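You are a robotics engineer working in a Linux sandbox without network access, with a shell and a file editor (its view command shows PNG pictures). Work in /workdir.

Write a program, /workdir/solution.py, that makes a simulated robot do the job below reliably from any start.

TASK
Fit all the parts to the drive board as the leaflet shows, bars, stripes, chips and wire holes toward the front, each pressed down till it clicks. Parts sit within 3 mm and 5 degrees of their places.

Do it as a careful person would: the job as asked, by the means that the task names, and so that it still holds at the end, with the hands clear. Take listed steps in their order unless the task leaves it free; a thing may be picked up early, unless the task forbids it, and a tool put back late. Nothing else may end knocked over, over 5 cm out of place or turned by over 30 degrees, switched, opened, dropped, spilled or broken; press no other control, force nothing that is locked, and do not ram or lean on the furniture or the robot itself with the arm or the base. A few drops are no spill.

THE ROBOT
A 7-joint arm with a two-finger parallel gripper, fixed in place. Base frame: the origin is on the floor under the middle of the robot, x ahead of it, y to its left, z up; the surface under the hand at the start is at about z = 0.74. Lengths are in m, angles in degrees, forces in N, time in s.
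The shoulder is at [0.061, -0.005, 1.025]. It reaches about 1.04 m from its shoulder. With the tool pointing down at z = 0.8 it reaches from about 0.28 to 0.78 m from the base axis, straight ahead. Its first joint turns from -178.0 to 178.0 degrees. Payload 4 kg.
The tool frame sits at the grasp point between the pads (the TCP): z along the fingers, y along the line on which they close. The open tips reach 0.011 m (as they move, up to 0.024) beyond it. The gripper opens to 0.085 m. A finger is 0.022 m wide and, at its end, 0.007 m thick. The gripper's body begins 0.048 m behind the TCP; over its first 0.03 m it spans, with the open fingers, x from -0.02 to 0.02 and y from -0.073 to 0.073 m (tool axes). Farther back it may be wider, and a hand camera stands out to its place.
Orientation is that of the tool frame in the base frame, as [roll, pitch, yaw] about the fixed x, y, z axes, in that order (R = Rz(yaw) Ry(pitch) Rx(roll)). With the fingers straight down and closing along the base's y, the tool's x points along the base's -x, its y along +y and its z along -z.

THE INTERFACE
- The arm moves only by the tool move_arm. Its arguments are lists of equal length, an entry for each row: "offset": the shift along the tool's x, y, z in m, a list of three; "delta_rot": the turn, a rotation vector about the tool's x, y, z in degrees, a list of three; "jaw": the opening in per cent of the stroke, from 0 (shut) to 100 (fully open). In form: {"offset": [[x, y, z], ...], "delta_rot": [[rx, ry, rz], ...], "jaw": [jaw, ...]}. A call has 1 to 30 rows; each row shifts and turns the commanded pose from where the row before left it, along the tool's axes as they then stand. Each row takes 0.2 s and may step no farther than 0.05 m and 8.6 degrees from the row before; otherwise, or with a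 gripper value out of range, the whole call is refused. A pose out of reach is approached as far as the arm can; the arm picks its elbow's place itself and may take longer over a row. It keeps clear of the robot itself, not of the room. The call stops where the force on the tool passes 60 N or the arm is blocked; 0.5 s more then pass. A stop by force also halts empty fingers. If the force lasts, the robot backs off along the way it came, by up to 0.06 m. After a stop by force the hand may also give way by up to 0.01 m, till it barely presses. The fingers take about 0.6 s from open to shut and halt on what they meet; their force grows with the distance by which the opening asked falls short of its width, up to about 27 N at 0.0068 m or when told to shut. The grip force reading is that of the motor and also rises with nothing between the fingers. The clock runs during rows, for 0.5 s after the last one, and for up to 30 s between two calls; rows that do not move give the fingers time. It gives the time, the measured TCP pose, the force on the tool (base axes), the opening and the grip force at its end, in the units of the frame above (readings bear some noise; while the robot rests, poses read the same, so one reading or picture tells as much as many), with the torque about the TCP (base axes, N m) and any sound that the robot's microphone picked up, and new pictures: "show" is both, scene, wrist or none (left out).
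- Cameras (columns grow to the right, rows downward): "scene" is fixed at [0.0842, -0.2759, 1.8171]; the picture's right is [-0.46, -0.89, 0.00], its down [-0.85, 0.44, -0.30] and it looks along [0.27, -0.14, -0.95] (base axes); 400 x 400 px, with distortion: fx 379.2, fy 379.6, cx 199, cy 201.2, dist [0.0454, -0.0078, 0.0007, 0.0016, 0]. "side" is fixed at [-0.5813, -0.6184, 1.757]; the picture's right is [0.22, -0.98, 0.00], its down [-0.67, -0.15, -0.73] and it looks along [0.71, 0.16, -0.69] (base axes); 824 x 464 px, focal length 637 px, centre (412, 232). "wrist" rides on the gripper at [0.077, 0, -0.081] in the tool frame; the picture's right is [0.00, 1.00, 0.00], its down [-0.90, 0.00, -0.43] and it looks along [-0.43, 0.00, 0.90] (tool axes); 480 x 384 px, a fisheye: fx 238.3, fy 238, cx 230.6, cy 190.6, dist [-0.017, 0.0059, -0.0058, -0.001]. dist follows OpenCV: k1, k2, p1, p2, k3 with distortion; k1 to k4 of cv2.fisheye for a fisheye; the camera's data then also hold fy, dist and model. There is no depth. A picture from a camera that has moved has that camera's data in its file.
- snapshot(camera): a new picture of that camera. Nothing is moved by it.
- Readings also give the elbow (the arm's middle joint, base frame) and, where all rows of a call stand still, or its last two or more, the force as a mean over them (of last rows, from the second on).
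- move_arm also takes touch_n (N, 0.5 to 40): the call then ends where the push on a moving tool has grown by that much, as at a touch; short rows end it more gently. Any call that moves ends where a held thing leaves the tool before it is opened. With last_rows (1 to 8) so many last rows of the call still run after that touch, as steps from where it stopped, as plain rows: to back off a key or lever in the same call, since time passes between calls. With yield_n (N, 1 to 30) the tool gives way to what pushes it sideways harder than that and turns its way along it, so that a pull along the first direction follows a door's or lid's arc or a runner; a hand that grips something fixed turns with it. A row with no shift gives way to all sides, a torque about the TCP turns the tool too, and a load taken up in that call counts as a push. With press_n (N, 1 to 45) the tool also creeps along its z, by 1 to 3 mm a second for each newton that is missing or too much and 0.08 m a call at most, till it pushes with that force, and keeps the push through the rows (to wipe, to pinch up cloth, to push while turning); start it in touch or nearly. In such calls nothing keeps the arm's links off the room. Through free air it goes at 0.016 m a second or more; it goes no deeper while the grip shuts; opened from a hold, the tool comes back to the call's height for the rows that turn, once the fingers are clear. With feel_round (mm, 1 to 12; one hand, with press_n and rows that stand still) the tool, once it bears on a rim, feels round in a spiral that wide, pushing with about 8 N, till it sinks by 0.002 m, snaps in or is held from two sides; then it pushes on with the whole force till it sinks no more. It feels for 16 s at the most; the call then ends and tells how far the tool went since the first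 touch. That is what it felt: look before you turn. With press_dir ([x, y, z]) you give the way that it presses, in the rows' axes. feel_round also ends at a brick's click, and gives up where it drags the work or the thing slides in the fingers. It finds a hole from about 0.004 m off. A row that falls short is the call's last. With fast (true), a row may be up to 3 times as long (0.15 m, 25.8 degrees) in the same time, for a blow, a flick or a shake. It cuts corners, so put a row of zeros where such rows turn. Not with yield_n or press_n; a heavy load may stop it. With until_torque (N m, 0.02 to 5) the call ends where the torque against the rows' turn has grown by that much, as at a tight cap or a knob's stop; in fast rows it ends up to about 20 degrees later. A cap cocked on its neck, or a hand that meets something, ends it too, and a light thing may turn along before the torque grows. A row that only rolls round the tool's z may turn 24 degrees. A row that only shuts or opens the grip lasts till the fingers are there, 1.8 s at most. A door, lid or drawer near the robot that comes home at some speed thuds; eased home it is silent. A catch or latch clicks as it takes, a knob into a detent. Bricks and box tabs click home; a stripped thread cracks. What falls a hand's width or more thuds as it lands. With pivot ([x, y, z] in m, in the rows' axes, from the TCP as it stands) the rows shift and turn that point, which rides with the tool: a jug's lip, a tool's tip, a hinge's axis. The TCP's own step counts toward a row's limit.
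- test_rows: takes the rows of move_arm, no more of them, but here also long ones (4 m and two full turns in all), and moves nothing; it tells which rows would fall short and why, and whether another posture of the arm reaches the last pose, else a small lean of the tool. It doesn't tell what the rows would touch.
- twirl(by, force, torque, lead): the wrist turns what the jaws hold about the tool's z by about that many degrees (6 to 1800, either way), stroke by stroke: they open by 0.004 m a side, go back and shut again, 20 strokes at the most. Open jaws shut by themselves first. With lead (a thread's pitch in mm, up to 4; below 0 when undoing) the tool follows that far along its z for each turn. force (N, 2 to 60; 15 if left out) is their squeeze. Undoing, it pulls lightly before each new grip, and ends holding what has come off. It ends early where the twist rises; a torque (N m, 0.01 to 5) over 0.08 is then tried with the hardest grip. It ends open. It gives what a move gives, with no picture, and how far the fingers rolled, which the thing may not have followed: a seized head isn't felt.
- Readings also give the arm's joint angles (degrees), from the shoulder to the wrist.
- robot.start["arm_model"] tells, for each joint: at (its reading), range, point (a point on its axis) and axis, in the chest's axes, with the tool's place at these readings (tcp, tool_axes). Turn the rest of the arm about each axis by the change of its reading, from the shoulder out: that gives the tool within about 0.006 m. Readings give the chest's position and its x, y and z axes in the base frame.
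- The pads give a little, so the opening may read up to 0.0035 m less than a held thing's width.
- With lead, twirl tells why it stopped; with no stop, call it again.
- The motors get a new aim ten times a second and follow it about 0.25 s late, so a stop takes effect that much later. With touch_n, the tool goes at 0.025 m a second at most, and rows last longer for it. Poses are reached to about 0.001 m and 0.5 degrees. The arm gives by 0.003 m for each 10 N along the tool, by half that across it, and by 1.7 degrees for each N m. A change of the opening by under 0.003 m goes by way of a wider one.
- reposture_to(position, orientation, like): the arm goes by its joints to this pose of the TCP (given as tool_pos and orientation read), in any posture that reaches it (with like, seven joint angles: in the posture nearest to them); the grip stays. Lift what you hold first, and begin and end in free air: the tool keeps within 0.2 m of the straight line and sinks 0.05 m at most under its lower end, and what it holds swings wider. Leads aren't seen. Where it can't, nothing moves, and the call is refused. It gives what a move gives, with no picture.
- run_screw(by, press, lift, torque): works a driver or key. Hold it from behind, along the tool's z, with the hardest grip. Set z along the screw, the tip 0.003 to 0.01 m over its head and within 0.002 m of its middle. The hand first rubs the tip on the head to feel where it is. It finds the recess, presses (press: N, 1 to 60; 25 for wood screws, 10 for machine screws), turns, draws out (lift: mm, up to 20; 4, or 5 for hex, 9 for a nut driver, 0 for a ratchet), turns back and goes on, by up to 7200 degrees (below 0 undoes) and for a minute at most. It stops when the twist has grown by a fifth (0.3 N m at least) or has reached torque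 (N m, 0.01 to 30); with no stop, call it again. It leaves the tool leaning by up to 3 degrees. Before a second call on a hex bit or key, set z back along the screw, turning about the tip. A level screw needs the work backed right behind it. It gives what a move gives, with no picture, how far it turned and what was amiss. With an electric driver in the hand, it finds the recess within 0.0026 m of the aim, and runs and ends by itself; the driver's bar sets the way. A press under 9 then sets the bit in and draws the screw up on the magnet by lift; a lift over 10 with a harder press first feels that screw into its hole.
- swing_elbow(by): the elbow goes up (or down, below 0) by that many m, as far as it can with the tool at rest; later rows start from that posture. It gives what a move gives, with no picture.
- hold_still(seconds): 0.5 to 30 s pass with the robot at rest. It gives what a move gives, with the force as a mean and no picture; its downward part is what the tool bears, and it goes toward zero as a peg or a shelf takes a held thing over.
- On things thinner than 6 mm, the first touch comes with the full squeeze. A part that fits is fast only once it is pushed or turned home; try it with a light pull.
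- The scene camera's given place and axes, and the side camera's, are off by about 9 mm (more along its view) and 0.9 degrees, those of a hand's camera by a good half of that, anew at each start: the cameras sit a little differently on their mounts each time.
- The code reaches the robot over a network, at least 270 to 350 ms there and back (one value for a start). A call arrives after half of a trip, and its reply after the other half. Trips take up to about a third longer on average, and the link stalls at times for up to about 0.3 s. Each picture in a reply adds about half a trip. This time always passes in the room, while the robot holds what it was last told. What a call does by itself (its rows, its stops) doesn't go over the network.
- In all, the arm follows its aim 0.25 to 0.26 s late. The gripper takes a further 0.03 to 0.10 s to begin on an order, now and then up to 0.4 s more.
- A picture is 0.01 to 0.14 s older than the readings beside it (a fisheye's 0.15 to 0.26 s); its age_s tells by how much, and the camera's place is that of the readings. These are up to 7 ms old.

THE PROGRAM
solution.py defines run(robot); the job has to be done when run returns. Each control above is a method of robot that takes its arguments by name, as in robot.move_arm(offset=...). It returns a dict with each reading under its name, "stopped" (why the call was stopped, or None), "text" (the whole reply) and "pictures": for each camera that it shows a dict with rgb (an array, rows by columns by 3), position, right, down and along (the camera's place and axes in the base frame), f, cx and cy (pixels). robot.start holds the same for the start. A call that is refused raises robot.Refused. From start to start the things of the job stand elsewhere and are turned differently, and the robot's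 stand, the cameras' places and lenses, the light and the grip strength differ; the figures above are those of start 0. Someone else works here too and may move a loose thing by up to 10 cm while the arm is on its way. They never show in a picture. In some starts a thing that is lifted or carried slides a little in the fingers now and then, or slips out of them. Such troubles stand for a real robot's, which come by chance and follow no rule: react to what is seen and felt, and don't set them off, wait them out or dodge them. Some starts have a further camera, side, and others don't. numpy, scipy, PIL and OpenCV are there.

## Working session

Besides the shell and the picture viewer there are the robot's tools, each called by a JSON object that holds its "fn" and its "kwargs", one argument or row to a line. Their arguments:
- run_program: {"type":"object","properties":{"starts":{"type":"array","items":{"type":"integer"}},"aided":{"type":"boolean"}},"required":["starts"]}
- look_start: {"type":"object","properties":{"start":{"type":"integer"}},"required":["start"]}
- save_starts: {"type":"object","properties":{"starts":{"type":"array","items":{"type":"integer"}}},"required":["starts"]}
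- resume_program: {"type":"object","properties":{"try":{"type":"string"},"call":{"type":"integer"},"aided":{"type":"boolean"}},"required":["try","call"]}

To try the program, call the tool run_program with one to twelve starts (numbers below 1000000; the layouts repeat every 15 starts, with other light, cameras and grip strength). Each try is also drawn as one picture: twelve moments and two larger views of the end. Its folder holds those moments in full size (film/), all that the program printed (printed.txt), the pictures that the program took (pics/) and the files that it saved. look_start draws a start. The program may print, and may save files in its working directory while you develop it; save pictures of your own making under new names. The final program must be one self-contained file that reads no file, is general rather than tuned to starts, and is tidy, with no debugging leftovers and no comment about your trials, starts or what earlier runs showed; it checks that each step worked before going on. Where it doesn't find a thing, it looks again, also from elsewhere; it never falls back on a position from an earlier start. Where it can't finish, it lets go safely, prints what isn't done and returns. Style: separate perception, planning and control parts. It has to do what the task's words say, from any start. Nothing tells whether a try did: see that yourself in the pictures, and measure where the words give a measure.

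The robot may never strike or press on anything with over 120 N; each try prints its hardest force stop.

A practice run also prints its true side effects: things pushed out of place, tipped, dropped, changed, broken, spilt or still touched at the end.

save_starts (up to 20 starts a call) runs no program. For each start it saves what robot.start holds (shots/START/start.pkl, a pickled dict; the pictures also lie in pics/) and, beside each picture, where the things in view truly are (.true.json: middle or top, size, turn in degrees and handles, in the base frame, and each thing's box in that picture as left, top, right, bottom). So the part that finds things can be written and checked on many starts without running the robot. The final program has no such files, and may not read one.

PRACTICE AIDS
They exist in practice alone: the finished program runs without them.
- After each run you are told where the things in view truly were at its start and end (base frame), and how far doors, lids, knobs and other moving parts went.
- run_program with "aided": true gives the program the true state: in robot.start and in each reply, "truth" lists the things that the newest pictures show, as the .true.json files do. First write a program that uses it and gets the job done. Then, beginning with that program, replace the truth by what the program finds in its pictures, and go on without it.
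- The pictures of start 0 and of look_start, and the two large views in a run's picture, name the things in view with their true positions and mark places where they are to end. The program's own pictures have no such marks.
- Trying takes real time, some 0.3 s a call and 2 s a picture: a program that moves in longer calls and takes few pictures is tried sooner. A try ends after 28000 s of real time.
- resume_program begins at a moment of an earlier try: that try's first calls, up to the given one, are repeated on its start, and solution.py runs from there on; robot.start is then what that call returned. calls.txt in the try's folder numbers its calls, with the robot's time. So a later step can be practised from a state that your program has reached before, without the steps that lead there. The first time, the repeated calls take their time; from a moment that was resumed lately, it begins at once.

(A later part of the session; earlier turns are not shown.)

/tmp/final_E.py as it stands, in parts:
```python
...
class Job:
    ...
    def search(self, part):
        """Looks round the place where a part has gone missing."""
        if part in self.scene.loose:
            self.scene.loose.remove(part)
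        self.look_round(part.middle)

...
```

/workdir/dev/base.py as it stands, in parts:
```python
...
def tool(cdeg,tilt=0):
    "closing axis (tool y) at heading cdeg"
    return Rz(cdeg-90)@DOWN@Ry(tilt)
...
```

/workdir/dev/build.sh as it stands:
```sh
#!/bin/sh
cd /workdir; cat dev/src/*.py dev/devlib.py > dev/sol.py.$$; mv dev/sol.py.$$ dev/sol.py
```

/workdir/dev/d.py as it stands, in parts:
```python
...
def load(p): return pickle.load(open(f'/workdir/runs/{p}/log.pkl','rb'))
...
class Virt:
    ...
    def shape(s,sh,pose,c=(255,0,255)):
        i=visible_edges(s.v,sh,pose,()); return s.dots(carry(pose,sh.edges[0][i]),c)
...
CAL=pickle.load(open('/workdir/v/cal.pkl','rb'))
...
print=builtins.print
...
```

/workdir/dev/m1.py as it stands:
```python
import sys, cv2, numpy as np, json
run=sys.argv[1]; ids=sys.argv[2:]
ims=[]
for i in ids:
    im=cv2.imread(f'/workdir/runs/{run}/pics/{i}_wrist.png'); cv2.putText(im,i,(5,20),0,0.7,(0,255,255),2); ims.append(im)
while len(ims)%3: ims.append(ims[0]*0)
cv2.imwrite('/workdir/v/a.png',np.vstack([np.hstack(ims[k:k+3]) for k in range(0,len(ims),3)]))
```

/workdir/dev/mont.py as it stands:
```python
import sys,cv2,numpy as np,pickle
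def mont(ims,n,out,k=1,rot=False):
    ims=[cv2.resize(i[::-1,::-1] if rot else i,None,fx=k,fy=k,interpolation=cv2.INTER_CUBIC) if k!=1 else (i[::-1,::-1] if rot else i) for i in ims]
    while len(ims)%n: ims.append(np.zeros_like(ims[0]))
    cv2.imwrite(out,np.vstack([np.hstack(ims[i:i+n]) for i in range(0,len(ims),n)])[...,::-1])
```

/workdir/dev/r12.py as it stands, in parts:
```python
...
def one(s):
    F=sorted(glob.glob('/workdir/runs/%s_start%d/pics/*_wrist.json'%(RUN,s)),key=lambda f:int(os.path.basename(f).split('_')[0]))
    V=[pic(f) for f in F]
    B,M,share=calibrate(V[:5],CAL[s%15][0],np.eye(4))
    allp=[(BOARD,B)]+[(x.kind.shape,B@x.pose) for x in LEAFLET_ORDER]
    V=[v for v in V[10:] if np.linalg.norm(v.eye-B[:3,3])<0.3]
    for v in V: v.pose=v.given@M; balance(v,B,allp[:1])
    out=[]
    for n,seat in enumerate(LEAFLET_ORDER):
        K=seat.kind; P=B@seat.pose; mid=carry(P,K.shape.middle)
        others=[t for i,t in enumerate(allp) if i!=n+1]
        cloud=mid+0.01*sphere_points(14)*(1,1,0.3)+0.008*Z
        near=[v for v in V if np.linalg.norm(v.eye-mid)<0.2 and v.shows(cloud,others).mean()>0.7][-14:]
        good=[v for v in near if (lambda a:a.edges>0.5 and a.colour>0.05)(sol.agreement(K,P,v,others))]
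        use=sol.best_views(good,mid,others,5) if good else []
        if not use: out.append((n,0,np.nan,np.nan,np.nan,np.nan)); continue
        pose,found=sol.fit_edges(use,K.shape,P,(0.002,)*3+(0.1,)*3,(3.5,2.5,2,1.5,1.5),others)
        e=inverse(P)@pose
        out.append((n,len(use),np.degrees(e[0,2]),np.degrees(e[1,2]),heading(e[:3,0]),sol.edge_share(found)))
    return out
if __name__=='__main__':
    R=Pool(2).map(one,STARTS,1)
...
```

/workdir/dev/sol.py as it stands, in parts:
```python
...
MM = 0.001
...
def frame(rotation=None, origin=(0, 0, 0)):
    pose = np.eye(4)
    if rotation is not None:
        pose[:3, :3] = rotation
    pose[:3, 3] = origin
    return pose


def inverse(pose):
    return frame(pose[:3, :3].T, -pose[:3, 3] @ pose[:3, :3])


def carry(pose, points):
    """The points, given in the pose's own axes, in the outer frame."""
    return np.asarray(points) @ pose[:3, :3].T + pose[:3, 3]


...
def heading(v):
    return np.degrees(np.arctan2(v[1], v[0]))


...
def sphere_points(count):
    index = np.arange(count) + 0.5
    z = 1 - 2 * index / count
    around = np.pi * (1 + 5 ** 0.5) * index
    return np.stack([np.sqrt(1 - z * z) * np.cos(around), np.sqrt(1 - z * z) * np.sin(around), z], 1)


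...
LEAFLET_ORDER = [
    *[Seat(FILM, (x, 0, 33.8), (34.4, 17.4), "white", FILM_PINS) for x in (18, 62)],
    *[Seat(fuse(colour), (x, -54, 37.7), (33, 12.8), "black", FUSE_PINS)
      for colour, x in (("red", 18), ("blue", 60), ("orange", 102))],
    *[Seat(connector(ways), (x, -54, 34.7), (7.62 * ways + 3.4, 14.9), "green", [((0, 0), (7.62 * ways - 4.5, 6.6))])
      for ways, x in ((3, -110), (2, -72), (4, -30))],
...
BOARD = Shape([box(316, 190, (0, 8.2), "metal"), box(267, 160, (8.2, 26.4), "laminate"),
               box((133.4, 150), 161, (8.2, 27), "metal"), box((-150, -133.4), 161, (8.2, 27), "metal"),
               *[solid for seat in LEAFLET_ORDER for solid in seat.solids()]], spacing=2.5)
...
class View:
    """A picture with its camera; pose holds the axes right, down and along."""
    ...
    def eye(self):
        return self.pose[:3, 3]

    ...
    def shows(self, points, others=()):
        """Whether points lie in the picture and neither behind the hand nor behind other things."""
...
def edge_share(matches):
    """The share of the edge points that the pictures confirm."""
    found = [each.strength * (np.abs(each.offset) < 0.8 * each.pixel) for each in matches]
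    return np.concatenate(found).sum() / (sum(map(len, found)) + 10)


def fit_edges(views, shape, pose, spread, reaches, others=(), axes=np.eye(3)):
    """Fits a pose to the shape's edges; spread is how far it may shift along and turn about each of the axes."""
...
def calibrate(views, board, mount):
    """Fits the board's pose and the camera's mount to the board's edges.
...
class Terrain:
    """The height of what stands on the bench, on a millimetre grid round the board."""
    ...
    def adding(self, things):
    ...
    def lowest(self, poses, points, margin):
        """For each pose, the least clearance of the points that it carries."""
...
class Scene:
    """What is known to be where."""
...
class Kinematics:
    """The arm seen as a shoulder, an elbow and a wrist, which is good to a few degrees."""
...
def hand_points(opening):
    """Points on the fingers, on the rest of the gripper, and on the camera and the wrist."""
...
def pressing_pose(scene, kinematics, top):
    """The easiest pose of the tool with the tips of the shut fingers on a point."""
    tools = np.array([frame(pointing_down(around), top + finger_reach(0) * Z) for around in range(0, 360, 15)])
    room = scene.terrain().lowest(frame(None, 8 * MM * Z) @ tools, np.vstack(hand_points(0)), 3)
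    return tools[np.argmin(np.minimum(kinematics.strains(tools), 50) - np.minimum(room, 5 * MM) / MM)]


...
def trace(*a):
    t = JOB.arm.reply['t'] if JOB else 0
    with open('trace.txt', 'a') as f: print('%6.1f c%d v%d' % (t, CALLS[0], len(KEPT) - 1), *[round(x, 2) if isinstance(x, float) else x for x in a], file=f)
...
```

View /workdir/runs/036_start1020/film.png

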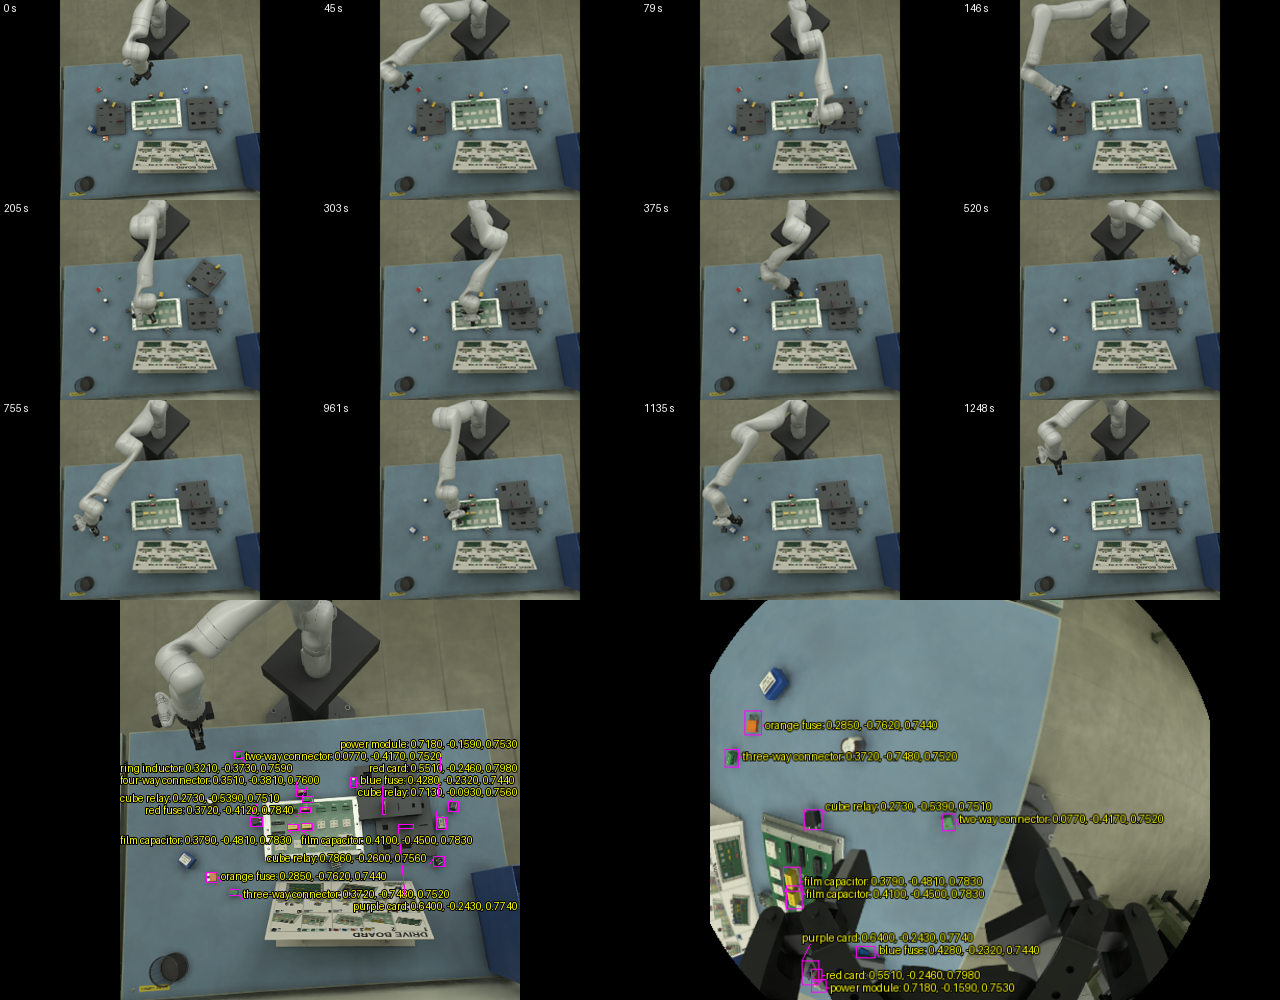

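```bash
cd /workdir; sed -n 2457,2506p solution.py; sed -n 1846,1866p solution.py; awk '$2>110 && $2<300' runs/036_start1020/calls.txt | awk '{printf "%s:%s:%s ",$1,$2,substr($4,1,4)}'; echo; ls runs/036_start1020/pics | grep wrist.png | sort -n | sed -n 14,40p | tr '\n' ' '; python3 dev/m1.py 036_start1020 $(ls runs/036_start1020/pics | grep wrist.png | sort -n | sed -n 17,28p | cut -d_ -f1); python3 -c "
import cv2; im=cv2.imread('v/a.png'); cv2.imwrite('v/a.png',cv2.resize(im,None,fx=0.8,fy=0.8,interpolation=cv2.INTER_AREA))"
```

```text
    def grip(self, transfer, views):
        arm, part = self.arm, transfer.part
        self.reach_for(transfer, views)
        arm.set_jaw(0)
        misfit = not transfer.rough and abs(arm.opening - transfer.width) > WIDTH_TOLERANCE
        if misfit or arm.opening < max(0.4 * transfer.width, THINNEST):
            arm.set_jaw(max(arm.opening, transfer.width) + 2 * transfer.pick_gap)
            self.withdraw()
            raise Setback(f"the fingers missed the {part.kind.name}")
        grip = squeezed(inverse(arm.pose) @ part.pose, transfer.grasp)
        self.scene.loose.remove(part)
        self.load = Load(part, grip, arm.opening if transfer.rough else transfer.width)

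    def lift(self):
        """Raises the held part a little; False, with the part lowered again, if something hangs on it."""
        arm = self.arm
        arm.shift(0.008 * Z, 0.004)
        arm.rest(3)
        free = arm.force[2] > -HEAVIEST
        arm.shift((0.008 if free else -0.008) * Z, 0.004)
        arm.pops.clear()
        self.check_load()
        return free

    def work_loose(self, part):
        """Frees a part whose pins stick in a tray, by rocking it over one finger tip and then over the other."""
        arm, views = self.arm, self.inspect(part)
        if abs(part.pose[2, 2]) < 0.9:
            return
        transfer = upright_grasp(part, self.kinematics)
        self.grip(transfer, views)
        upright = arm.aim
        for angle in rocking_steps(self.scene.terrain(), upright, transfer.width):
            arm.press(8)
            for _ in range(7):
                arm.move(rocked(arm.aim, transfer.width, angle), step=0.003)
                arm.press(10)
            arm.relax()
            if self.lift():
                return
            arm.move(upright, step=0.003)
        self.let_go(transfer.pick_gap)

    def pick(self, transfer, views):
        self.grip(transfer, views)
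        if not self.lift():
            self.let_go(transfer.pick_gap)
            self.work_loose(transfer.part)
            raise Setback(f"the {transfer.part.kind.name} was stuck")

    return Transfer(part, grasp, width, False, part.pose, False, 4 * MM, 4 * MM, 0)


def squeezed(grip, grasp):
    """A part's pose in the tool's frame once the closing fingers have squared and centred it."""
    rotation = aligning(grip[:3, :3] @ grasp[:3, 1], Y) @ grip[:3, :3]
    return frame(rotation, carry(grip, grasp[:3, 3]) * (1, 0, 1) - rotation @ grasp[:3, 3])


def rocking_steps(terrain, tool, width):
    """The angles by which to rock the tool to the one side and the other, the roomier side first."""
    points = np.vstack(hand_points(round(width, 3))[1:])
    return sorted((4, -4), key=lambda angle: -terrain.lowest(rocked(tool, width, 7 * angle)[None], points, 6)[0])


def rocked(tool, width, angle):
    """The tool tipped sideways over the outer edge of a finger tip."""
    edge = carry(tool, (0, np.sign(angle) * (width / 2 + 7.5 * MM), finger_reach(width)))
    return nudged(tool, np.r_[0, 0, 0, np.radians(angle) * tool[:3, 0]], edge)


62:127.4:test 63:130.3:move 64:131.4:move 65:132.4:move 66:133.1:test 67:137.8:move 68:138.9:move 69:140.0:move 70:140.9:test 71:143.8:move 72:144.9:move 73:146.0:move 74:146.8:test 75:150.9:move 76:152.7:move 77:153.8:move 78:154.9:move 79:156.8:move 80:158.5:move 81:160.1:move 82:161.8:move 83:163.5:move 84:164.9:move 85:166.4:move 86:167.9:move 87:168.3:test 88:171.6:move 89:172.7:move 90:173.8:move 91:175.1:move 92:176.6:move 93:177.0:test 94:181.7:move 95:183.2:move 96:184.3:move 97:185.7:move 98:187.0:move 99:188.0:move 100:189.3:move 101:190.4:move 102:191.7:move 103:192.8:move 104:194.0:move 105:196.4:move 106:197.9:move 107:198.4:test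 108:203.0:move 109:204.9:move 110:206.0:move 111:207.1:move 112:207.7:test 113:210.8:move 114:211.9:move 115:213.0:move 116:213.7:test 117:218.3:move 118:219.4:move 119:220.4:move 120:241.0:test 121:247.9:move 122:252.6:move 123:253.6:move 124:254.7:move 125:258.9:swin 126:259.3:test 127:263.2:move 128:264.3:move 129:265.4:move 130:266.3:test 131:269.9:move 132:271.8:move 133:272.9:move 134:274.0:move 135:275.7:move 136:277.4:move 137:278.9:move 138:280.6:move 139:282.4:move 140:283.9:move 141:285.3:move 142:286.8:move 143:287.2:test 144:291.8:move 145:292.9:move 146:294.0:move 147:296.3:move 148:297.7:move 149:299.9:move 
066_wrist.png 071_wrist.png 076_wrist.png 081_wrist.png 086_wrist.png 090_wrist.png 097_wrist.png 111_wrist.png 135_wrist.png 139_wrist.png 144_wrist.png 150_wrist.png 156_wrist.png 162_wrist.png 175_wrist.png 184_wrist.png 185_wrist.png 211_wrist.png 216_wrist.png 221_wrist.png 227_wrist.png 240_wrist.png 249_wrist.png 250_wrist.png 280_wrist.png 285_wrist.png 290_wrist.png 
```

View /workdir/v/a.png

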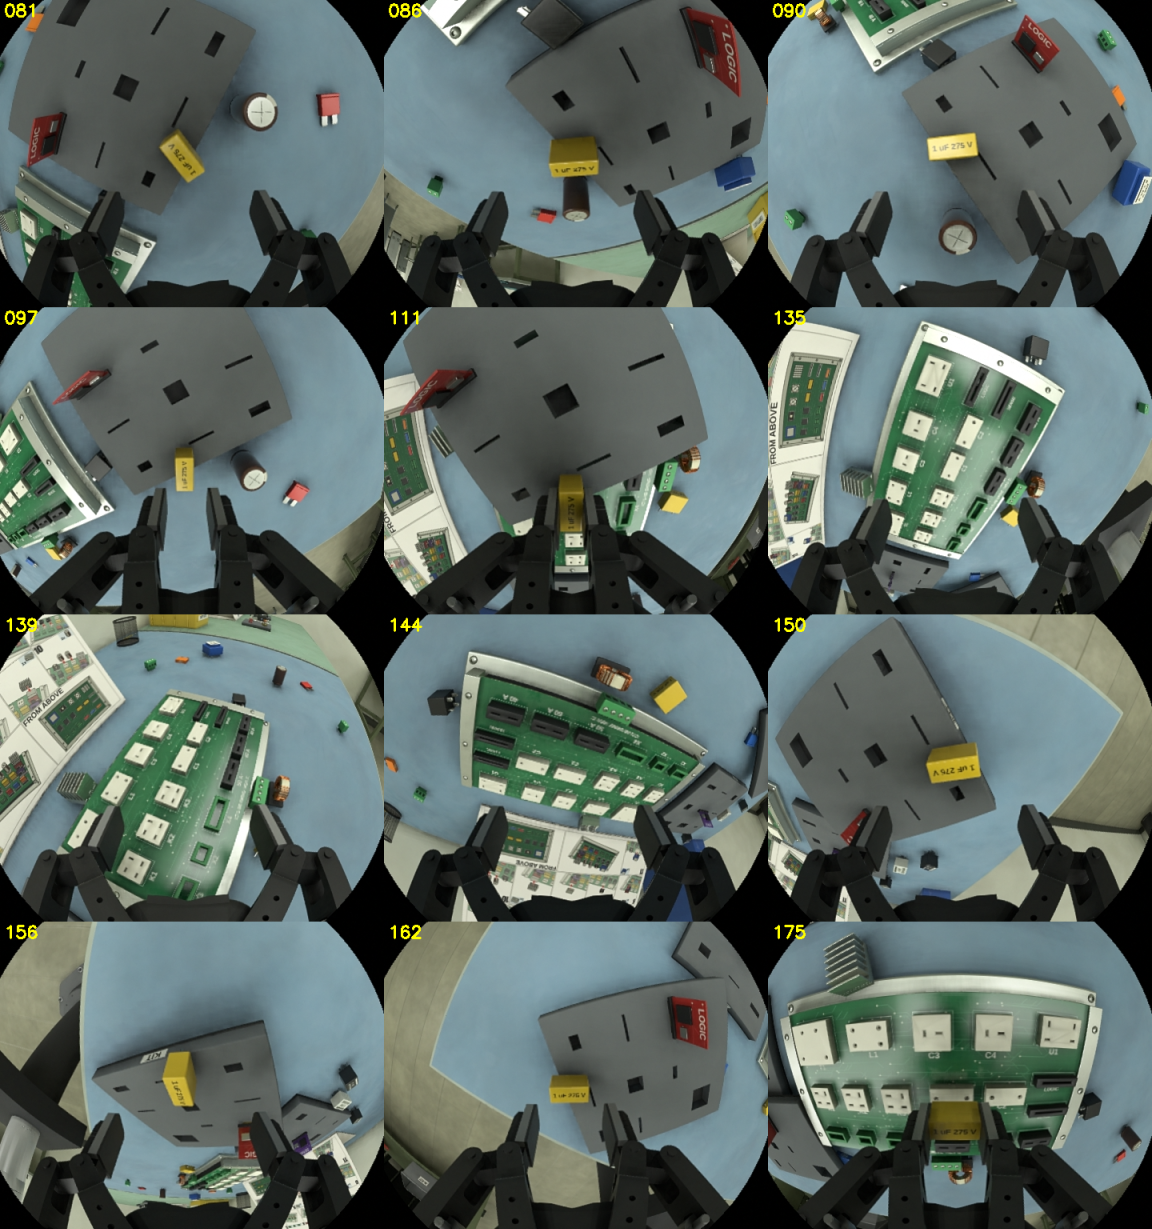

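```bash
cd /workdir/dev; cat > r13.py <<'E'
from d import *
from multiprocessing import Pool
RUN=sys.argv[1]; STARTS=[int(a) for a in sys.argv[2:]]
def pic(f):
    d=json.load(open(f)); d['rgb']=cv2.imread(f[:-4]+'png')[...,::-1].copy(); return View(d)
def one(s):
    F=sorted(glob.glob('/workdir/runs/%s_start%d/pics/*_wrist.json'%(RUN,s)),key=lambda f:int(os.path.basename(f).split('_')[0]))
    V=[pic(f) for f in F]; ids=[os.path.basename(f).split('_')[0] for f in F]
    B,M,share=calibrate(V[:5],CAL[s%15][0],np.eye(4))
    allp=[(BOARD,B)]+[(x.kind.shape,B@x.pose) for x in LEAFLET_ORDER]
    seat=LEAFLET_ORDER[0]; K=seat.kind; P=B@seat.pose; mid=carry(P,K.shape.middle); out=[]
    for i,v in list(zip(ids,V))[20:]:
        v.pose=v.given@M
        if np.linalg.norm(v.eye-mid)>0.2 or not v.shows(mid+0.012*sphere_points(14),allp[:1]).all(): continue
        pose,found=sol.fit_edges([v],K.shape,P,(0.0002,)*3+(0.1,0.1,0.005),(3.5,2.5,2,1.5,1.5),allp[:1])
        e=inverse(P)@pose; tcp=carry(inverse(B),v.eye-0)
        hand=v.given@inverse(frame(np.array([[0,-0.9,-0.43],[1,0,0],[0,-0.43,0.9]]),(0.077,0,-0.081)))
        t=carry(inverse(B),hand[:3,3])/MM
        near=min(range(19),key=lambda n:np.linalg.norm(np.array(LEAFLET_ORDER[n].at[:2])-t[:2]))
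        out.append('%s s%d(%.0f,%.0f|%.2f)'%(i,near,np.degrees(e[0,2]),np.degrees(e[1,2]),sol.edge_share(found)))
    return '%d: '%s+' '.join(out)
if __name__=='__main__':
    for o in Pool(2).map(one,STARTS,1): print(o,'\n')
E
time OMP_NUM_THREADS=1 timeout 100 python3 r13.py 036 1022 1024 1021 1026
```

```text
1022:  

1024:  

1021:  

1026:  

real	0m5.848s
user	0m7.507s
sys	0m0.756s
```

```bash
cd /workdir; python3 - <<'E'
import cv2,glob,numpy as np
rows=[]
for run in ('031','036'):
    a,b=[],[]
    for r in sorted(glob.glob(f'runs/{run}_start*')):
        F=sorted(glob.glob(r+'/film/*.png')); i0,i1=[cv2.imread(f)[100:400,120:520] for f in (F[0],F[-1])]
        g0,g1=[cv2.cvtColor(i,cv2.COLOR_BGR2GRAY) for i in (i0,i1)]
        im=np.dstack([g1,g1,g0]); cv2.putText(im,r[-4:],(5,22),0,0.8,(0,255,255),2); a.append(cv2.resize(im,None,fx=0.8,fy=0.8,interpolation=cv2.INTER_AREA))
    rows+=[np.hstack(a[:5]),np.hstack(a[5:])]
cv2.imwrite('v/b.png',np.vstack(rows))
E
grep -l "stuck" runs/*/printed.txt | tr '\n' ' '; echo; grep -h -i "lift\|hang\|weigh" runs/0[12]*/printed.txt | head -20; grep -n "trace" dev/src/85_job.py | head; cat dev/devlib.py | head -60; ls dev/*.sh
cd dev; sed -i 's/mid+0.012\*sphere_points(14),allp\[:1\]/mid+0.006*Z+0.008*sphere_points(14),allp[:1]/' r13.py; OMP_NUM_THREADS=1 timeout 100 python3 r13.py 036 1022 1024 1021 1026
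```

```text
runs/024_start1005/printed.txt 
stopped in row 2: the force on the tool changed by as much as was asked; the commanded pose now lies on the row's line, as far along as the tool got
77:                trace('rise', by / MM, arm.joints)  # DEV
86:        trace('unwind', arm.joints, getattr(arm, 'tested', '')[:160])  # DEV
108:            trace('lost', self.arm.stopped, self.arm.pose[:3, 3], self.arm.opening / MM)  # DEV
127:            trace('no view')  # DEV
148:        trace('board', board[:3, 3] / MM, heading(board[:3, 0]), mount[:3, 3] / MM, rotvec(mount[:3, :3]), share)  # DEV
159:            trace('spot', board[:2, 3] / MM, heading(board[:3, 0]), float(likeness))  # DEV
189:        trace('parts', len(scene.loose), 'of', 19 - len(scene.fitted), 'sought', [k.name for k in missing][:4])  # DEV
218:        trace('see', part.kind.name, len(views), describe(sighting, part, self.scene))  # DEV
257:        trace('grasp', bool(arm.stopped), offset(arm.pose, tool, tool[:3, :3], np.zeros(3)), arm.force)  # DEV
264:            trace('felt', bool(arm.stopped), (arm.pose - tool)[:3, 3] / MM, arm.force)  # DEV


# ---- dev only ----
import pickle, time, os, json
np.set_printoptions(suppress=True, linewidth=200, precision=1)
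KEPT = []
JOB = None
def trace(*a):
    t = JOB.arm.reply['t'] if JOB else 0
    with open('trace.txt', 'a') as f: print('%6.1f c%d v%d' % (t, CALLS[0], len(KEPT) - 1), *[round(x, 2) if isinstance(x, float) else x for x in a], file=f)
def keep(view):
    if JOB is None: return
    d = dict(view.__dict__); d['rgb'] = view.rgb.astype(np.uint8)
    d['scene'] = scene_state(JOB); KEPT.append(0)
    os.makedirs('views', exist_ok=True); pickle.dump(d, open('views/%03d.pkl' % (len(KEPT) - 1), 'wb'))
def scene_state(job):
    s = job.scene
    return dict(board=s.board, trays=s.trays, tall=[(None if sh is LEAFLET else sh.solids[0].corners, p) for sh, p in s.tall],
                loose=[(p.kind.name, p.pose) for p in s.loose], fitted=[LEAFLET_ORDER.index(x) for x in s.fitted],
                load=job.load and (job.load.part.kind.name, job.load.grip, job.load.width))
def offset(a, b, axes, about):
    return '%s%s' % ((carry(a, about) - carry(b, about)) @ axes / MM, rotvec(a[:3, :3] @ b[:3, :3].T) @ axes)
def describe(s, part, scene):
    if s is None: return None
    return 'at %s tilt %.0f%s col %.2f edge %.2f top %.0f front %.0f moved %s' % (np.round(carry(inverse(scene.board), s.middle) / MM), angle_between(s.pose[:3, 2], Z),
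        ' flat' * getattr(s, 'flat', 0), s.colour, s.edges, s.sure_of_top, s.sure_of_front, offset(s.pose, part.pose, np.eye(3), s.kind.shape.middle))
def describe_transfer(t):
    lean = lambda T: angle_between(T[:3, 2], -Z) * (1 if T[2, 0] > 0 else -1)
    return '%s %s w%.0f lean %.0f>%.0f gaps %.1f %.1f cost %.1f %s' % (t.part.kind.name, 'rough' if t.rough else 'xyz'[np.abs(t.grasp[:3, 1]).argmax()], t.width / MM,
        lean(t.part.pose @ t.grasp), lean(t.goal @ t.grasp), t.pick_gap / MM, t.drop_gap / MM, t.cost, 'FINAL' * int(t.final))
USUAL = ('t', 'tool_pos', 'orientation', 'force', 'wrist_torque', 'grip_width', 'gripper_force', 'joint angles', 'elbow', 'chest position', 'chest axes', 'mean force')
def extra(reply): return [l for l in reply['text'].splitlines() if l.split(':')[0] not in USUAL and not l.startswith('stopped in')]
CALLS = [0]
class Counted:
    def __init__(s, r): s.r = r; s.start = r.start; s.Refused = r.Refused
    def __getattr__(s, n):
        def call(**k):
            CALLS[0] += 1
            try: reply = getattr(s.r, n)(**k)
            except s.Refused as e:
                with open('replies.txt', 'a') as f: print(CALLS[0], n, 'REFUSED', e, file=f)
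                raise
            with open('replies.txt', 'a') as f: print(CALLS[0], n, {a: (b if a not in ('offset', 'delta_rot', 'jaw') else len(b)) for a, b in k.items()}, ' | '.join(l for l in reply['text'].splitlines() if not l.startswith(('chest', 'elbow', 'joints allow'))), file=f)
            return reply
        return call
_print = print
def print(*a, **k):
    if 'file' not in k: trace('>>', *a)
    else: _print(*a, **k)
def save_state(job, name):
    pickle.dump(dict(scene_state(job), bare=job.scene.bare, mount=job.mount, camera=job.camera, gain=job.gain, calls=CALLS[0], start={k: v for k, v in job.robot.start.items()},
                     aim=job.arm.aim, jaw=job.arm.jaw), open(name, 'wb'))
def make_scene(d):
    kinds = {s.kind.name: s.kind for s in LEAFLET_ORDER}
    tall = [(LEAFLET if c is None else Shape([Solid(c[:len(c) // 2, :2] / MM, 0, 330, 'clutter')]), p) for c, p in d['tall']]
    s = Scene(d['board'], d['trays'], tall, d.get('bare'), [Sighting(kinds[n], p, 0, 1, 1) for n, p in d['loose']], [LEAFLET_ORDER[i] for i in d['fitted']])
    s.ground = Terrain(s.board).adding(s.furniture)
    return s
def resumed(robot, run, state, view=None):
    global JOB
dev/build.sh
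dev/mk.sh
1022: 117 s0(-3,-3|0.41) 126 s0(-0,-1|0.85) 127 s0(-1,-1|0.78) 154 s0(-1,-1|0.72) 218 s1(-1,-6|0.49) 227 s1(-2,-3|0.32) 228 s1(-2,-3|0.37) 253 s1(-9,-2|0.54) 320 s2(-4,-5|0.49) 328 s2(-5,-6|0.45) 329 s2(-4,-6|0.43) 355 s2(-7,-3|0.65) 382 s3(-8,-1|0.55) 390 s3(-9,-1|0.56) 392 s3(-9,-1|0.56) 421 s3(-2,1|0.48) 487 s4(-3,-0|0.39) 571 s3(-4,4|0.25) 640 s6(-2,1|0.61) 672 s7(-5,0|0.55) 680 s7(-5,-0|0.51) 712 s7(-5,1|0.60) 728 s6(-6,7|0.65) 740 s8(-1,-5|0.69) 834 s9(6,-1|0.48) 843 s9(5,-2|0.49) 844 s9(1,-2|0.69) 868 s9(-4,-3|0.67) 972 s10(-4,-1|0.42) 980 s10(-6,-2|0.50) 985 s9(-4,-0|0.72) 986 s9(-4,0|0.70) 1010 s10(-4,-3|0.78) 1095 s12(-2,4|0.54) 1103 s12(-2,0|0.52) 1312 s14(1,2|0.27) 1320 s14(-5,0|0.49) 1321 s14(-2,0|0.47) 1371 s16(-10,1|0.36) 1380 s16(-7,4|0.31) 1381 s16(-6,6|0.33) 1414 s17(-6,-4|0.56) 1514 s17(8,-1|0.32) 1522 s17(2,-7|0.30) 1523 s17(2,-6|0.36) 

1024: 145 s0(1,3|0.15) 154 s0(-0,-2|0.82) 155 s0(0,-2|0.85) 181 s0(-0,1|0.79) 245 s1(-2,-1|0.44) 254 s1(-1,0|0.28) 255 s1(-1,1|0.27) 280 s1(-9,-2|0.51) 348 s2(1,-3|0.34) 357 s2(-4,-5|0.54) 362 s3(2,6|0.40) 363 s3(3,6|0.41) 388 s2(-10,2|0.60) 448 s3(-9,2|0.40) 456 s3(-9,0|0.49) 457 s3(-9,0|0.51) 482 s3(-5,0|0.50) 545 s4(-4,1|0.47) 566 s2(-9,6|0.41) 618 s5(-1,3|0.63) 637 s16(-6,-9|0.50) 659 s6(-6,-1|0.74) 667 s6(-5,-1|0.64) 672 s6(-5,0|0.71) 701 s6(-4,2|0.56) 728 s7(-5,5|0.45) 736 s7(-5,-1|0.77) 741 s7(-5,0|0.78) 745 s7(-5,2|0.60) 776 s7(-4,-3|0.56) 816 s8(-5,1|0.85) 817 s8(-5,1|0.85) 902 s9(-5,0|0.75) 1008 s10(3,0|0.48) 1016 s10(-10,-0|0.49) 1017 s10(3,-0|0.36) 1042 s10(-5,0|0.71) 1087 s11(-1,2|0.59) 1088 s11(-2,2|0.61) 1139 s12(-2,0|0.55) 1147 s12(-2,5|0.49) 1198 s13(-3,-2|0.47) 1305 s4(-10,5|0.67) 1317 s14(-4,-0|0.48) 1326 s14(-4,0|0.48) 1327 s14(-4,0|0.48) 1377 s16(-5,-3|0.56) 1385 s16(-7,-2|0.52) 1386 s16(3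,2|0.47) 1437 s17(-6,0|0.69) 1445 s17(-5,-4|0.62) 1450 s17(-6,-6|0.37) 1451 s17(-0,-7|0.37) 1502 s18(-6,-0|0.67) 1510 s18(-5,-4|0.66) 1511 s18(-5,-4|0.67) 

1021: 127 s0(-0,-7|0.34) 136 s0(-1,-1|0.83) 138 s0(-0,-1|0.84) 164 s0(-0,-3|0.80) 194 s1(-1,-4|0.53) 202 s1(-3,-1|0.31) 204 s1(-3,-1|0.30) 234 s1(-7,-5|0.54) 262 s2(-4,-3|0.62) 271 s2(-4,-3|0.63) 272 s2(-4,-3|0.61) 297 s2(-6,0|0.51) 360 s3(1,-5|0.35) 369 s3(2,-5|0.34) 370 s3(1,-6|0.35) 394 s3(-0,2|0.39) 430 s4(0,-3|0.20) 431 s4(1,-2|0.17) 456 s4(-5,0|0.53) 483 s5(-2,1|0.72) 491 s5(-3,1|0.82) 522 s5(-1,1|0.69) 560 s6(-3,4|0.54) 568 s6(-4,3|0.53) 580 s6(-4,8|0.52) 581 s6(-4,7|0.52) 606 s6(-2,1|0.72) 633 s7(-1,5|0.52) 641 s7(-3,3|0.44) 647 s7(-4,6|0.58) 648 s7(-4,6|0.57) 672 s7(-2,2|0.63) 742 s16(-4,-0|0.65) 747 s16(-5,-4|0.65) 759 s9(-2,1|0.66) 793 s9(-3,0|0.81) 825 s10(-7,0|0.39) 833 s10(-8,-1|0.56) 834 s10(-8,-1|0.53) 856 s10(-3,0|0.78) 897 s11(-3,1|0.38) 898 s11(-4,0|0.38) 942 s12(-5,1|0.50) 951 s12(-3,0|0.52) 957 s12(-3,3|0.43) 958 s12(-3,3|0.40) 975 s12(-9,-3|0.51) 1002 s13(4,5|0.06) 1010 s13(-0,2|0.05) 1011 s13(-1,2|0.04) 1035 s13(-3,-0|0.77) 1062 s14(-3,-4|0.51) 1070 s14(-3,-3|0.46) 1071 s14(-3,-3|0.49) 1182 s16(-7,-5|0.43) 1190 s16(-8,-4|0.34) 1191 s16(-8,-4|0.37) 1215 s16(-5,-3|0.37) 1242 s17(-4,0|0.73) 1250 s17(-5,0|0.72) 1251 s17(-5,0|0.72) 1275 s17(-1,-4|0.47) 

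1026: 147 s0(-3,0|0.33) 156 s0(-0,-1|0.68) 158 s0(-0,1|0.69) 184 s0(-1,-3|0.77) 247 s1(-2,-3|0.48) 256 s1(-10,-3|0.40) 257 s1(-10,-3|0.45) 287 s1(-6,-5|0.73) 348 s2(-3,-0|0.82) 357 s2(-4,-3|0.62) 358 s2(-4,-3|0.62) 383 s2(-6,0|0.49) 445 s3(-3,-5|0.36) 454 s3(-4,-4|0.51) 455 s3(-2,-4|0.43) 478 s3(0,-5|0.50) 484 s7(-2,-0|0.65) 493 s7(-3,4|0.70) 539 s12(-3,-5|0.36) 547 s12(-4,-5|0.50) 548 s12(-4,-5|0.50) 573 s4(-1,0|0.53) 699 s6(-3,4|0.65) 700 s6(-3,4|0.66) 725 s6(-2,1|0.69) 739 s2(-3,4|0.56) 752 s7(-3,1|0.48) 760 s7(-2,5|0.45) 765 s7(-4,-0|0.78) 769 s7(-3,1|0.73) 770 s7(-3,1|0.76) 793 s7(-2,1|0.64) 880 s9(5,-2|0.48) 888 s9(-7,-1|0.85) 889 s9(-7,-1|0.84) 913 s9(-3,0|0.81) 940 s10(-3,-1|0.72) 948 s10(-4,-1|0.67) 949 s10(-4,-1|0.67) 973 s10(-3,-1|0.75) 1014 s11(-4,-0|0.57) 1015 s11(-4,-0|0.57) 1059 s12(1,0|0.52) 1067 s12(2,-0|0.51) 1073 s11(-7,-4|0.52) 1074 s11(-7,-4|0.53) 1091 s12(-4,-4|0.47) 1150 s13(-1,5|0.65) 1175 s13(-2,5|0.66) 1200 s13(-2,6|0.68) 1242 s10(-4,-1|0.74) 1270 s13(-3,-4|0.71) 1278 s13(-3,-4|0.72) 1279 s13(-3,-4|0.73) 1400 s14(-0,-5|0.03) 1401 s14(-3,-5|0.03) 1451 s16(3,-3|0.14) 1460 s16(-3,-4|0.44) 1461 s16(-3,-5|0.38) 1511 s17(-4,-4|0.43) 1519 s17(-6,-5|0.56) 1520 s17(-6,-5|0.55) 
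```

View /workdir/v/b.png

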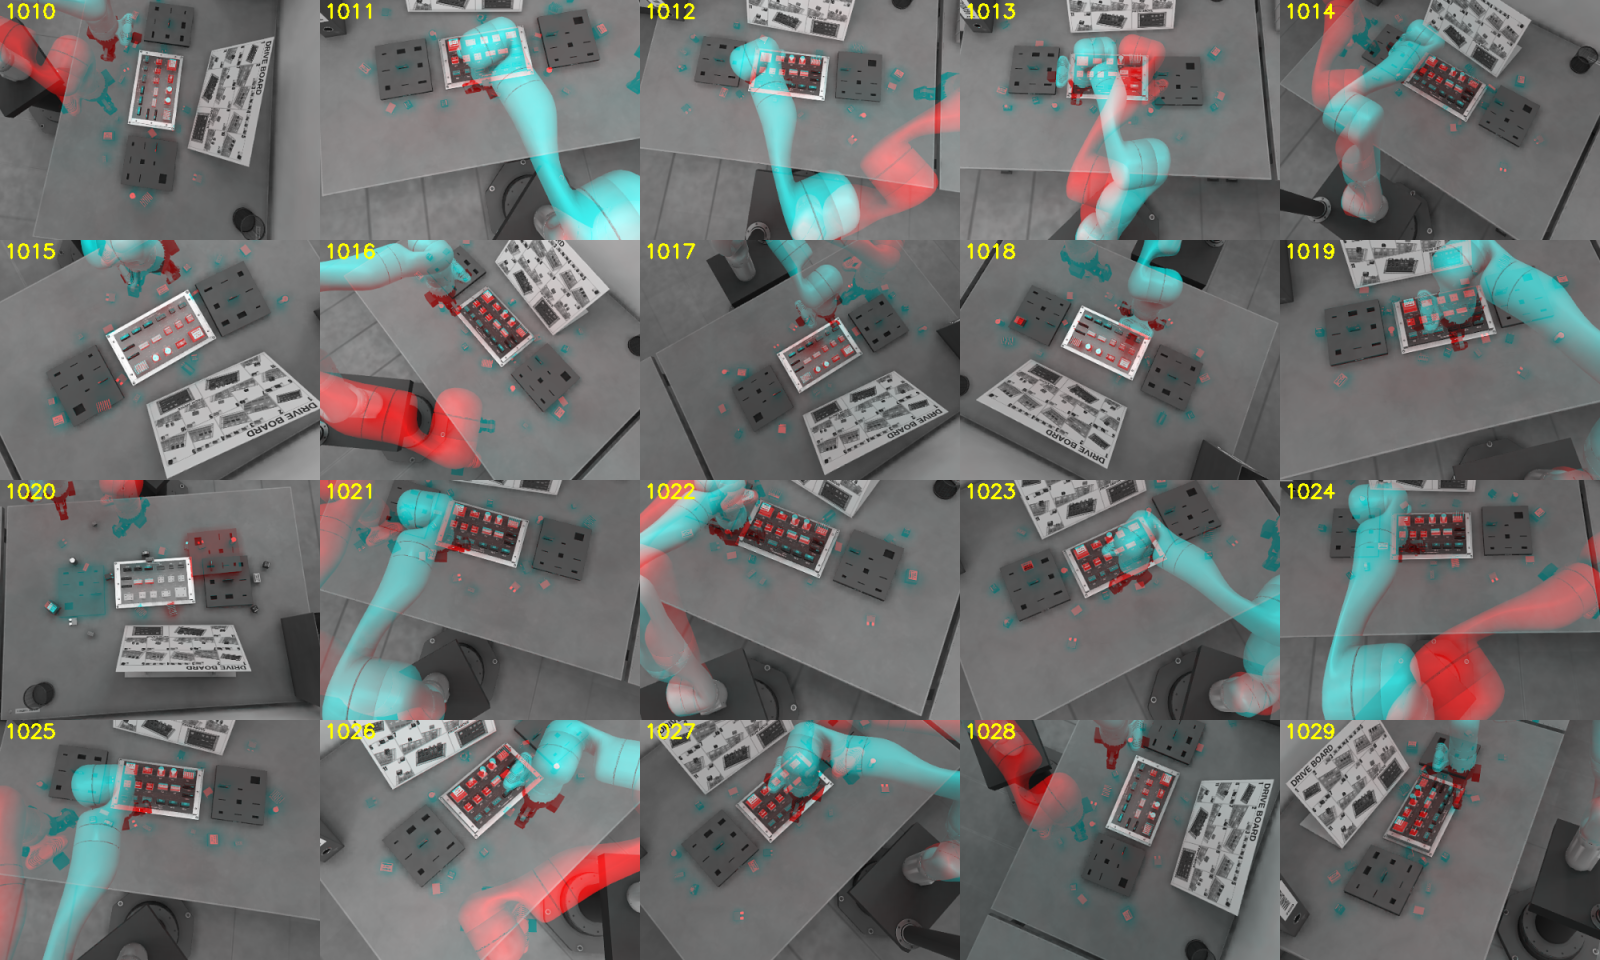

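```bash
cd /workdir; sed -n 262,325p dev/src/85_job.py | grep -n "DEV\|def "; cat dev/mk.sh; python3 - <<'E'
import glob,re,numpy as np,collections
D=collections.defaultdict(list); n=0
for f in glob.glob('runs/*/trace.txt'):
    for l in open(f):
        if ' lift' in l or 'rock' in l or 'stuck' in l:
            n+=1
            if n<6 or 'stuck' in l or 'rock' in l: print(f[5:19],l.strip()[:150])
print(n)
E
cd dev; cat > r14.py <<'E'
from d import *
B=CAL[0][0]; sc=Scene(B); sc.ground=Terrain(B).adding([(BOARD,B)]); sc.fitted=list(LEAFLET_ORDER)
kin=Kinematics(pickle.load(open('/workdir/shots/0/start.pkl','rb')))
for seat in LEAFLET_ORDER:
    top=carry(B@seat.pose,(0,0,seat.kind.height)); tool=pressing_pose(sc,kin,top)
    T=sc.ground.adding([(s.kind.shape,B@s.pose) for s in LEAFLET_ORDER if s is not seat])
    print('%-16s'%seat.kind.name,[round(float(T.lowest(tool[None],np.vstack(hand_points(0)),m)[0]/MM),1) for m in (0,3,6,9)], round(heading((inverse(B)@tool)[:3,0])))
E
OMP_NUM_THREADS=1 python3 r14.py
cat > ../solution.py <<'E'
import numpy as np
from scipy.spatial.transform import Rotation
def run(robot):
    def still(tag):
        r = robot.move_arm(offset=[[0, 0, 0]] * 3, delta_rot=[[0, 0, 0]] * 3, jaw=[0] * 3)
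        print(tag, r["tool_pos"], r.get("mean force"), r["force"], r["wrist_torque"], r["grip_width"])
        return r
    r = still("start")
    R = Rotation.from_euler("xyz", r["orientation"], degrees=True).as_matrix()
    for k in range(4):
        robot.move_arm(offset=[(R.T @ [0, 0, 0.004]).tolist()] * 2, delta_rot=[[0, 0, 0]] * 2, jaw=[0] * 2)
        for _ in range(3):
            still(8 * (k + 1))
E
```

```text
3:            trace('felt', bool(arm.stopped), (arm.pose - tool)[:3, 3] / MM, arm.force)  # DEV
7:    def grip(self, transfer, views):
11:        trace('closed', round(arm.opening / MM, 1), transfer.width / MM, arm.force, arm.reply['gripper_force'])  # DEV
21:    def lift(self):
27:        trace('lifted', round(arm.opening / MM, 1), arm.force, extra(arm.reply)[1:])  # DEV
33:    def work_loose(self, part):
52:    def pick(self, transfer, views):
59:    def withdraw(self):
62:    def look_at_load(self):
#!/bin/sh
cd /workdir; sh dev/build.sh; cat dev/sol.py "$@" > solution.py
027_start1000/ 159.3 c81 v17 lifted 40.0 [-0.4  0.4 -0.3] []
027_start1000/ 504.2 c307 v69 lifted 39.9 [ 0.2 -0.2  0. ] []
027_start1000/ 589.6 c353 v76 lifted 40.2 [ 0.1 -0.2 -0.1] []
027_start1000/ 641.0 c385 v79 lifted 38.9 [ 0.1 -0.2  0. ] []
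027_start1000/ 704.0 c422 v85 lifted 40.0 [-0.1 -0.3 -0.1] []
017_start0/tra 235.4 c133 v21 >> Setback: the film capacitor was stuck.
022_start30/tr 236.4 c137 v22 >> Setback: the film capacitor was stuck.
967
film capacitor   [24.0, 24.0, 24.0, 24.0] 90
film capacitor   [24.0, 24.0, 24.0, 24.0] 75
red fuse         [22.0, 22.0, 22.0, 22.0] 75
blue fuse        [22.0, 22.0, 22.0, 22.0] 75
orange fuse      [22.0, 22.0, 22.0, 22.0] 75
3-way connector  [16.0, 16.0, 16.0, 16.0] 90
2-way connector  [16.0, 16.0, 16.0, 16.0] 90
4-way connector  [16.0, 16.0, 16.0, 16.0] 90
relay            [24.0, 24.0, 24.0, 24.0] 90
relay            [24.0, 24.0, 24.0, 24.0] 90
relay            [24.0, 24.0, 24.0, 24.0] 90
red card         [40.0, 40.0, 40.0, 40.0] 75
purple card      [40.0, 40.0, 40.0, 40.0] 75
ring inductor    [31.4, 31.4, 31.4, 31.4] 90
power module     [-23.0, -23.0, -23.0, -23.0] 75
heat sink        [23.0, 23.0, 23.0, 23.0] 75
round capacitor  [40.2, 40.2, 40.2, 40.2] 90
round capacitor  [40.2, 40.2, 40.2, 40.2] 75
transformer      [31.2, 31.2, 31.2, 31.2] 90
```

{"fn": "resume_program", "kwargs": {
  "try": "036_start1020",
  "call": 82
}}

```text
start 1020: the program ran to its end; ended at 186 s after 17 calls; force stops 0; side effects: drive film0 is still touched; picture: runs/037_start1020/film.png
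truly, at the start (base frame, m): film capacitor middle [0.183, -0.572, 0.766], turned -72.0 degrees; film capacitor middle [0.365, -0.319, 0.747], turned -63.0 degrees; red fuse middle [0.03, -0.562, 0.744], turned -8.0 degrees; blue fuse middle [0.465, -0.193, 0.744], turned 56.0 degrees; orange fuse middle [0.285, -0.762, 0.744], turned 136.0 degrees; three-way connector middle [0.372, -0.748, 0.752], turned -157.0 degrees; two-way connector middle [0.077, -0.417, 0.752], turned -108.0 degrees; four-way connector middle [0.351, -0.381, 0.76], turned -135.0 degrees; cube relay middle [0.713, -0.093, 0.756], turned 113.0 degrees; cube relay middle [0.268, -0.54, 0.751], turned -34.0 degrees; cube relay middle [0.786, -0.26, 0.756], turned 73.0 degrees; red card middle [0.283, -0.623, 0.774], turned -135.0 degrees; purple card middle [0.638, -0.243, 0.774], turned -135.0 degrees; ring inductor middle [0.321, -0.373, 0.759], turned 50.0 degrees; power module middle [0.718, -0.159, 0.753], turned -44.0 degrees; round capacitor middle [0.552, -0.104, 0.764], turned 15.0 degrees
truly, at the end (base frame, m): film capacitor middle [0.18, -0.572, 0.797], turned -72.0 degrees; film capacitor middle [0.365, -0.319, 0.747], turned -63.0 degrees; red fuse middle [0.03, -0.562, 0.744], turned -8.0 degrees; blue fuse middle [0.465, -0.193, 0.744], turned 56.0 degrees; orange fuse middle [0.285, -0.762, 0.744], turned 136.0 degrees; three-way connector middle [0.372, -0.748, 0.752], turned -157.0 degrees; two-way connector middle [0.077, -0.417, 0.752], turned -108.0 degrees; four-way connector middle [0.351, -0.381, 0.76], turned -135.0 degrees; cube relay middle [0.713, -0.093, 0.756], turned 113.0 degrees; cube relay middle [0.268, -0.54, 0.751], turned -34.0 degrees; cube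 relay middle [0.786, -0.26, 0.756], turned 73.0 degrees; red card middle [0.281, -0.622, 0.79], turned -134.0 degrees; purple card middle [0.638, -0.243, 0.774], turned -135.0 degrees; ring inductor middle [0.321, -0.373, 0.759], turned 50.0 degrees; power module middle [0.718, -0.159, 0.753], turned -44.0 degrees; round capacitor middle [0.552, -0.104, 0.764], turned 15.0 degrees
start [0.1818, -0.573, 0.7895] [0.64, 0.83, 0.86] [-0.2, 0.7, -0.2] [-0.09, -0.13, 0.08] 0.0152
8 [0.181, -0.5735, 0.7957] [-0.27, 1.68, -3.74] [0.0, 1.6, -5.0] [0.18, 0.08, 0.05] 0.0152
8 [0.181, -0.5735, 0.7957] [-0.78, 1.67, -3.79] [-0.6, 1.6, -3.6] [0.14, 0.03, 0.09] 0.0152
8 [0.1811, -0.5736, 0.7957] [-0.35, 1.64, -3.73] [-1.0, 0.9, -4.0] [0.12, 0.06, 0.11] 0.0152
16 [0.1812, -0.573, 0.8038] [-0.02, 1.02, -4.65] [0.4, 1.1, -4.9] [0.17, 0.13, 0.06] 0.0152
16 [0.1812, -0.573, 0.8038] [-0.13, 0.95, -4.82] [0.4, 1.0, -4.0] [0.18, 0.15, 0.11] 0.0152
16 [0.1812, -0.573, 0.8038] [0.29, 0.87, -4.53] [-0.5, 0.8, -4.5] [0.16, 0.08, 0.07] 0.0152
24 [0.1812, -0.5725, 0.8115] [0.32, 0.71, -5.1] [0.3, 1.3, -5.4] [0.21, 0.18, 0.11] 0.0152
24 [0.1812, -0.5726, 0.8115] [0.37, 0.6, -5.16] [0.2, -0.4, -5.2] [0.25, 0.16, 0.1] 0.0152
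24 [0.1811, -0.5726, 0.8117] [0.09, 0.67, -4.95] [0.8, 1.5, -4.6] [0.25, 0.19, 0.08] 0.0152
32 [0.1807, -0.5732, 0.8198] [0.31, 1.17, -4.78] [0.2, 1.0, -5.5] [0.19, 0.22, 0.08] 0.0152
32 [0.1807, -0.5733, 0.8198] [0.11, 1.14, -5.0] [0.5, 1.5, -4.4] [0.27, 0.17, 0.09] 0.0152
32 [0.1807, -0.5733, 0.8198] [-0.05, 1.46, -5.12] [0.2, 1.2, -5.3] [0.24, 0.19, 0.09] 0.0152
```

```bash
cd /workdir; cp /tmp/final_E.py solution.py; grep -h "mean force" runs/02[2-3]*/replies.txt | grep -v press_n | python3 -c "
import sys,re,numpy as np
F=[];T=[]
for l in sys.stdin:
    f=eval(re.search(r'mean force: (\[.*?\])',l)[1]); t=eval(re.search(r'wrist_torque: (\[.*?\])',l)[1]); F.append(f);T.append(t)
F=np.array(F);T=np.array(T); print(len(F)); ok=F[:,2]<1
print('fz',np.percentile(F[ok,2],[0,0.1,0.5,1,5,50])); print('torque',np.percentile(np.hypot(*T[ok,:2].T),[50,90,95,99,99.9]))
"
```

```text
7656
fz [-4.57    -2.14179 -1.75    -0.5893  -0.35     0.     ]
torque [0.02236068 0.04472136 0.0509902  0.0728011  0.11885804]
```

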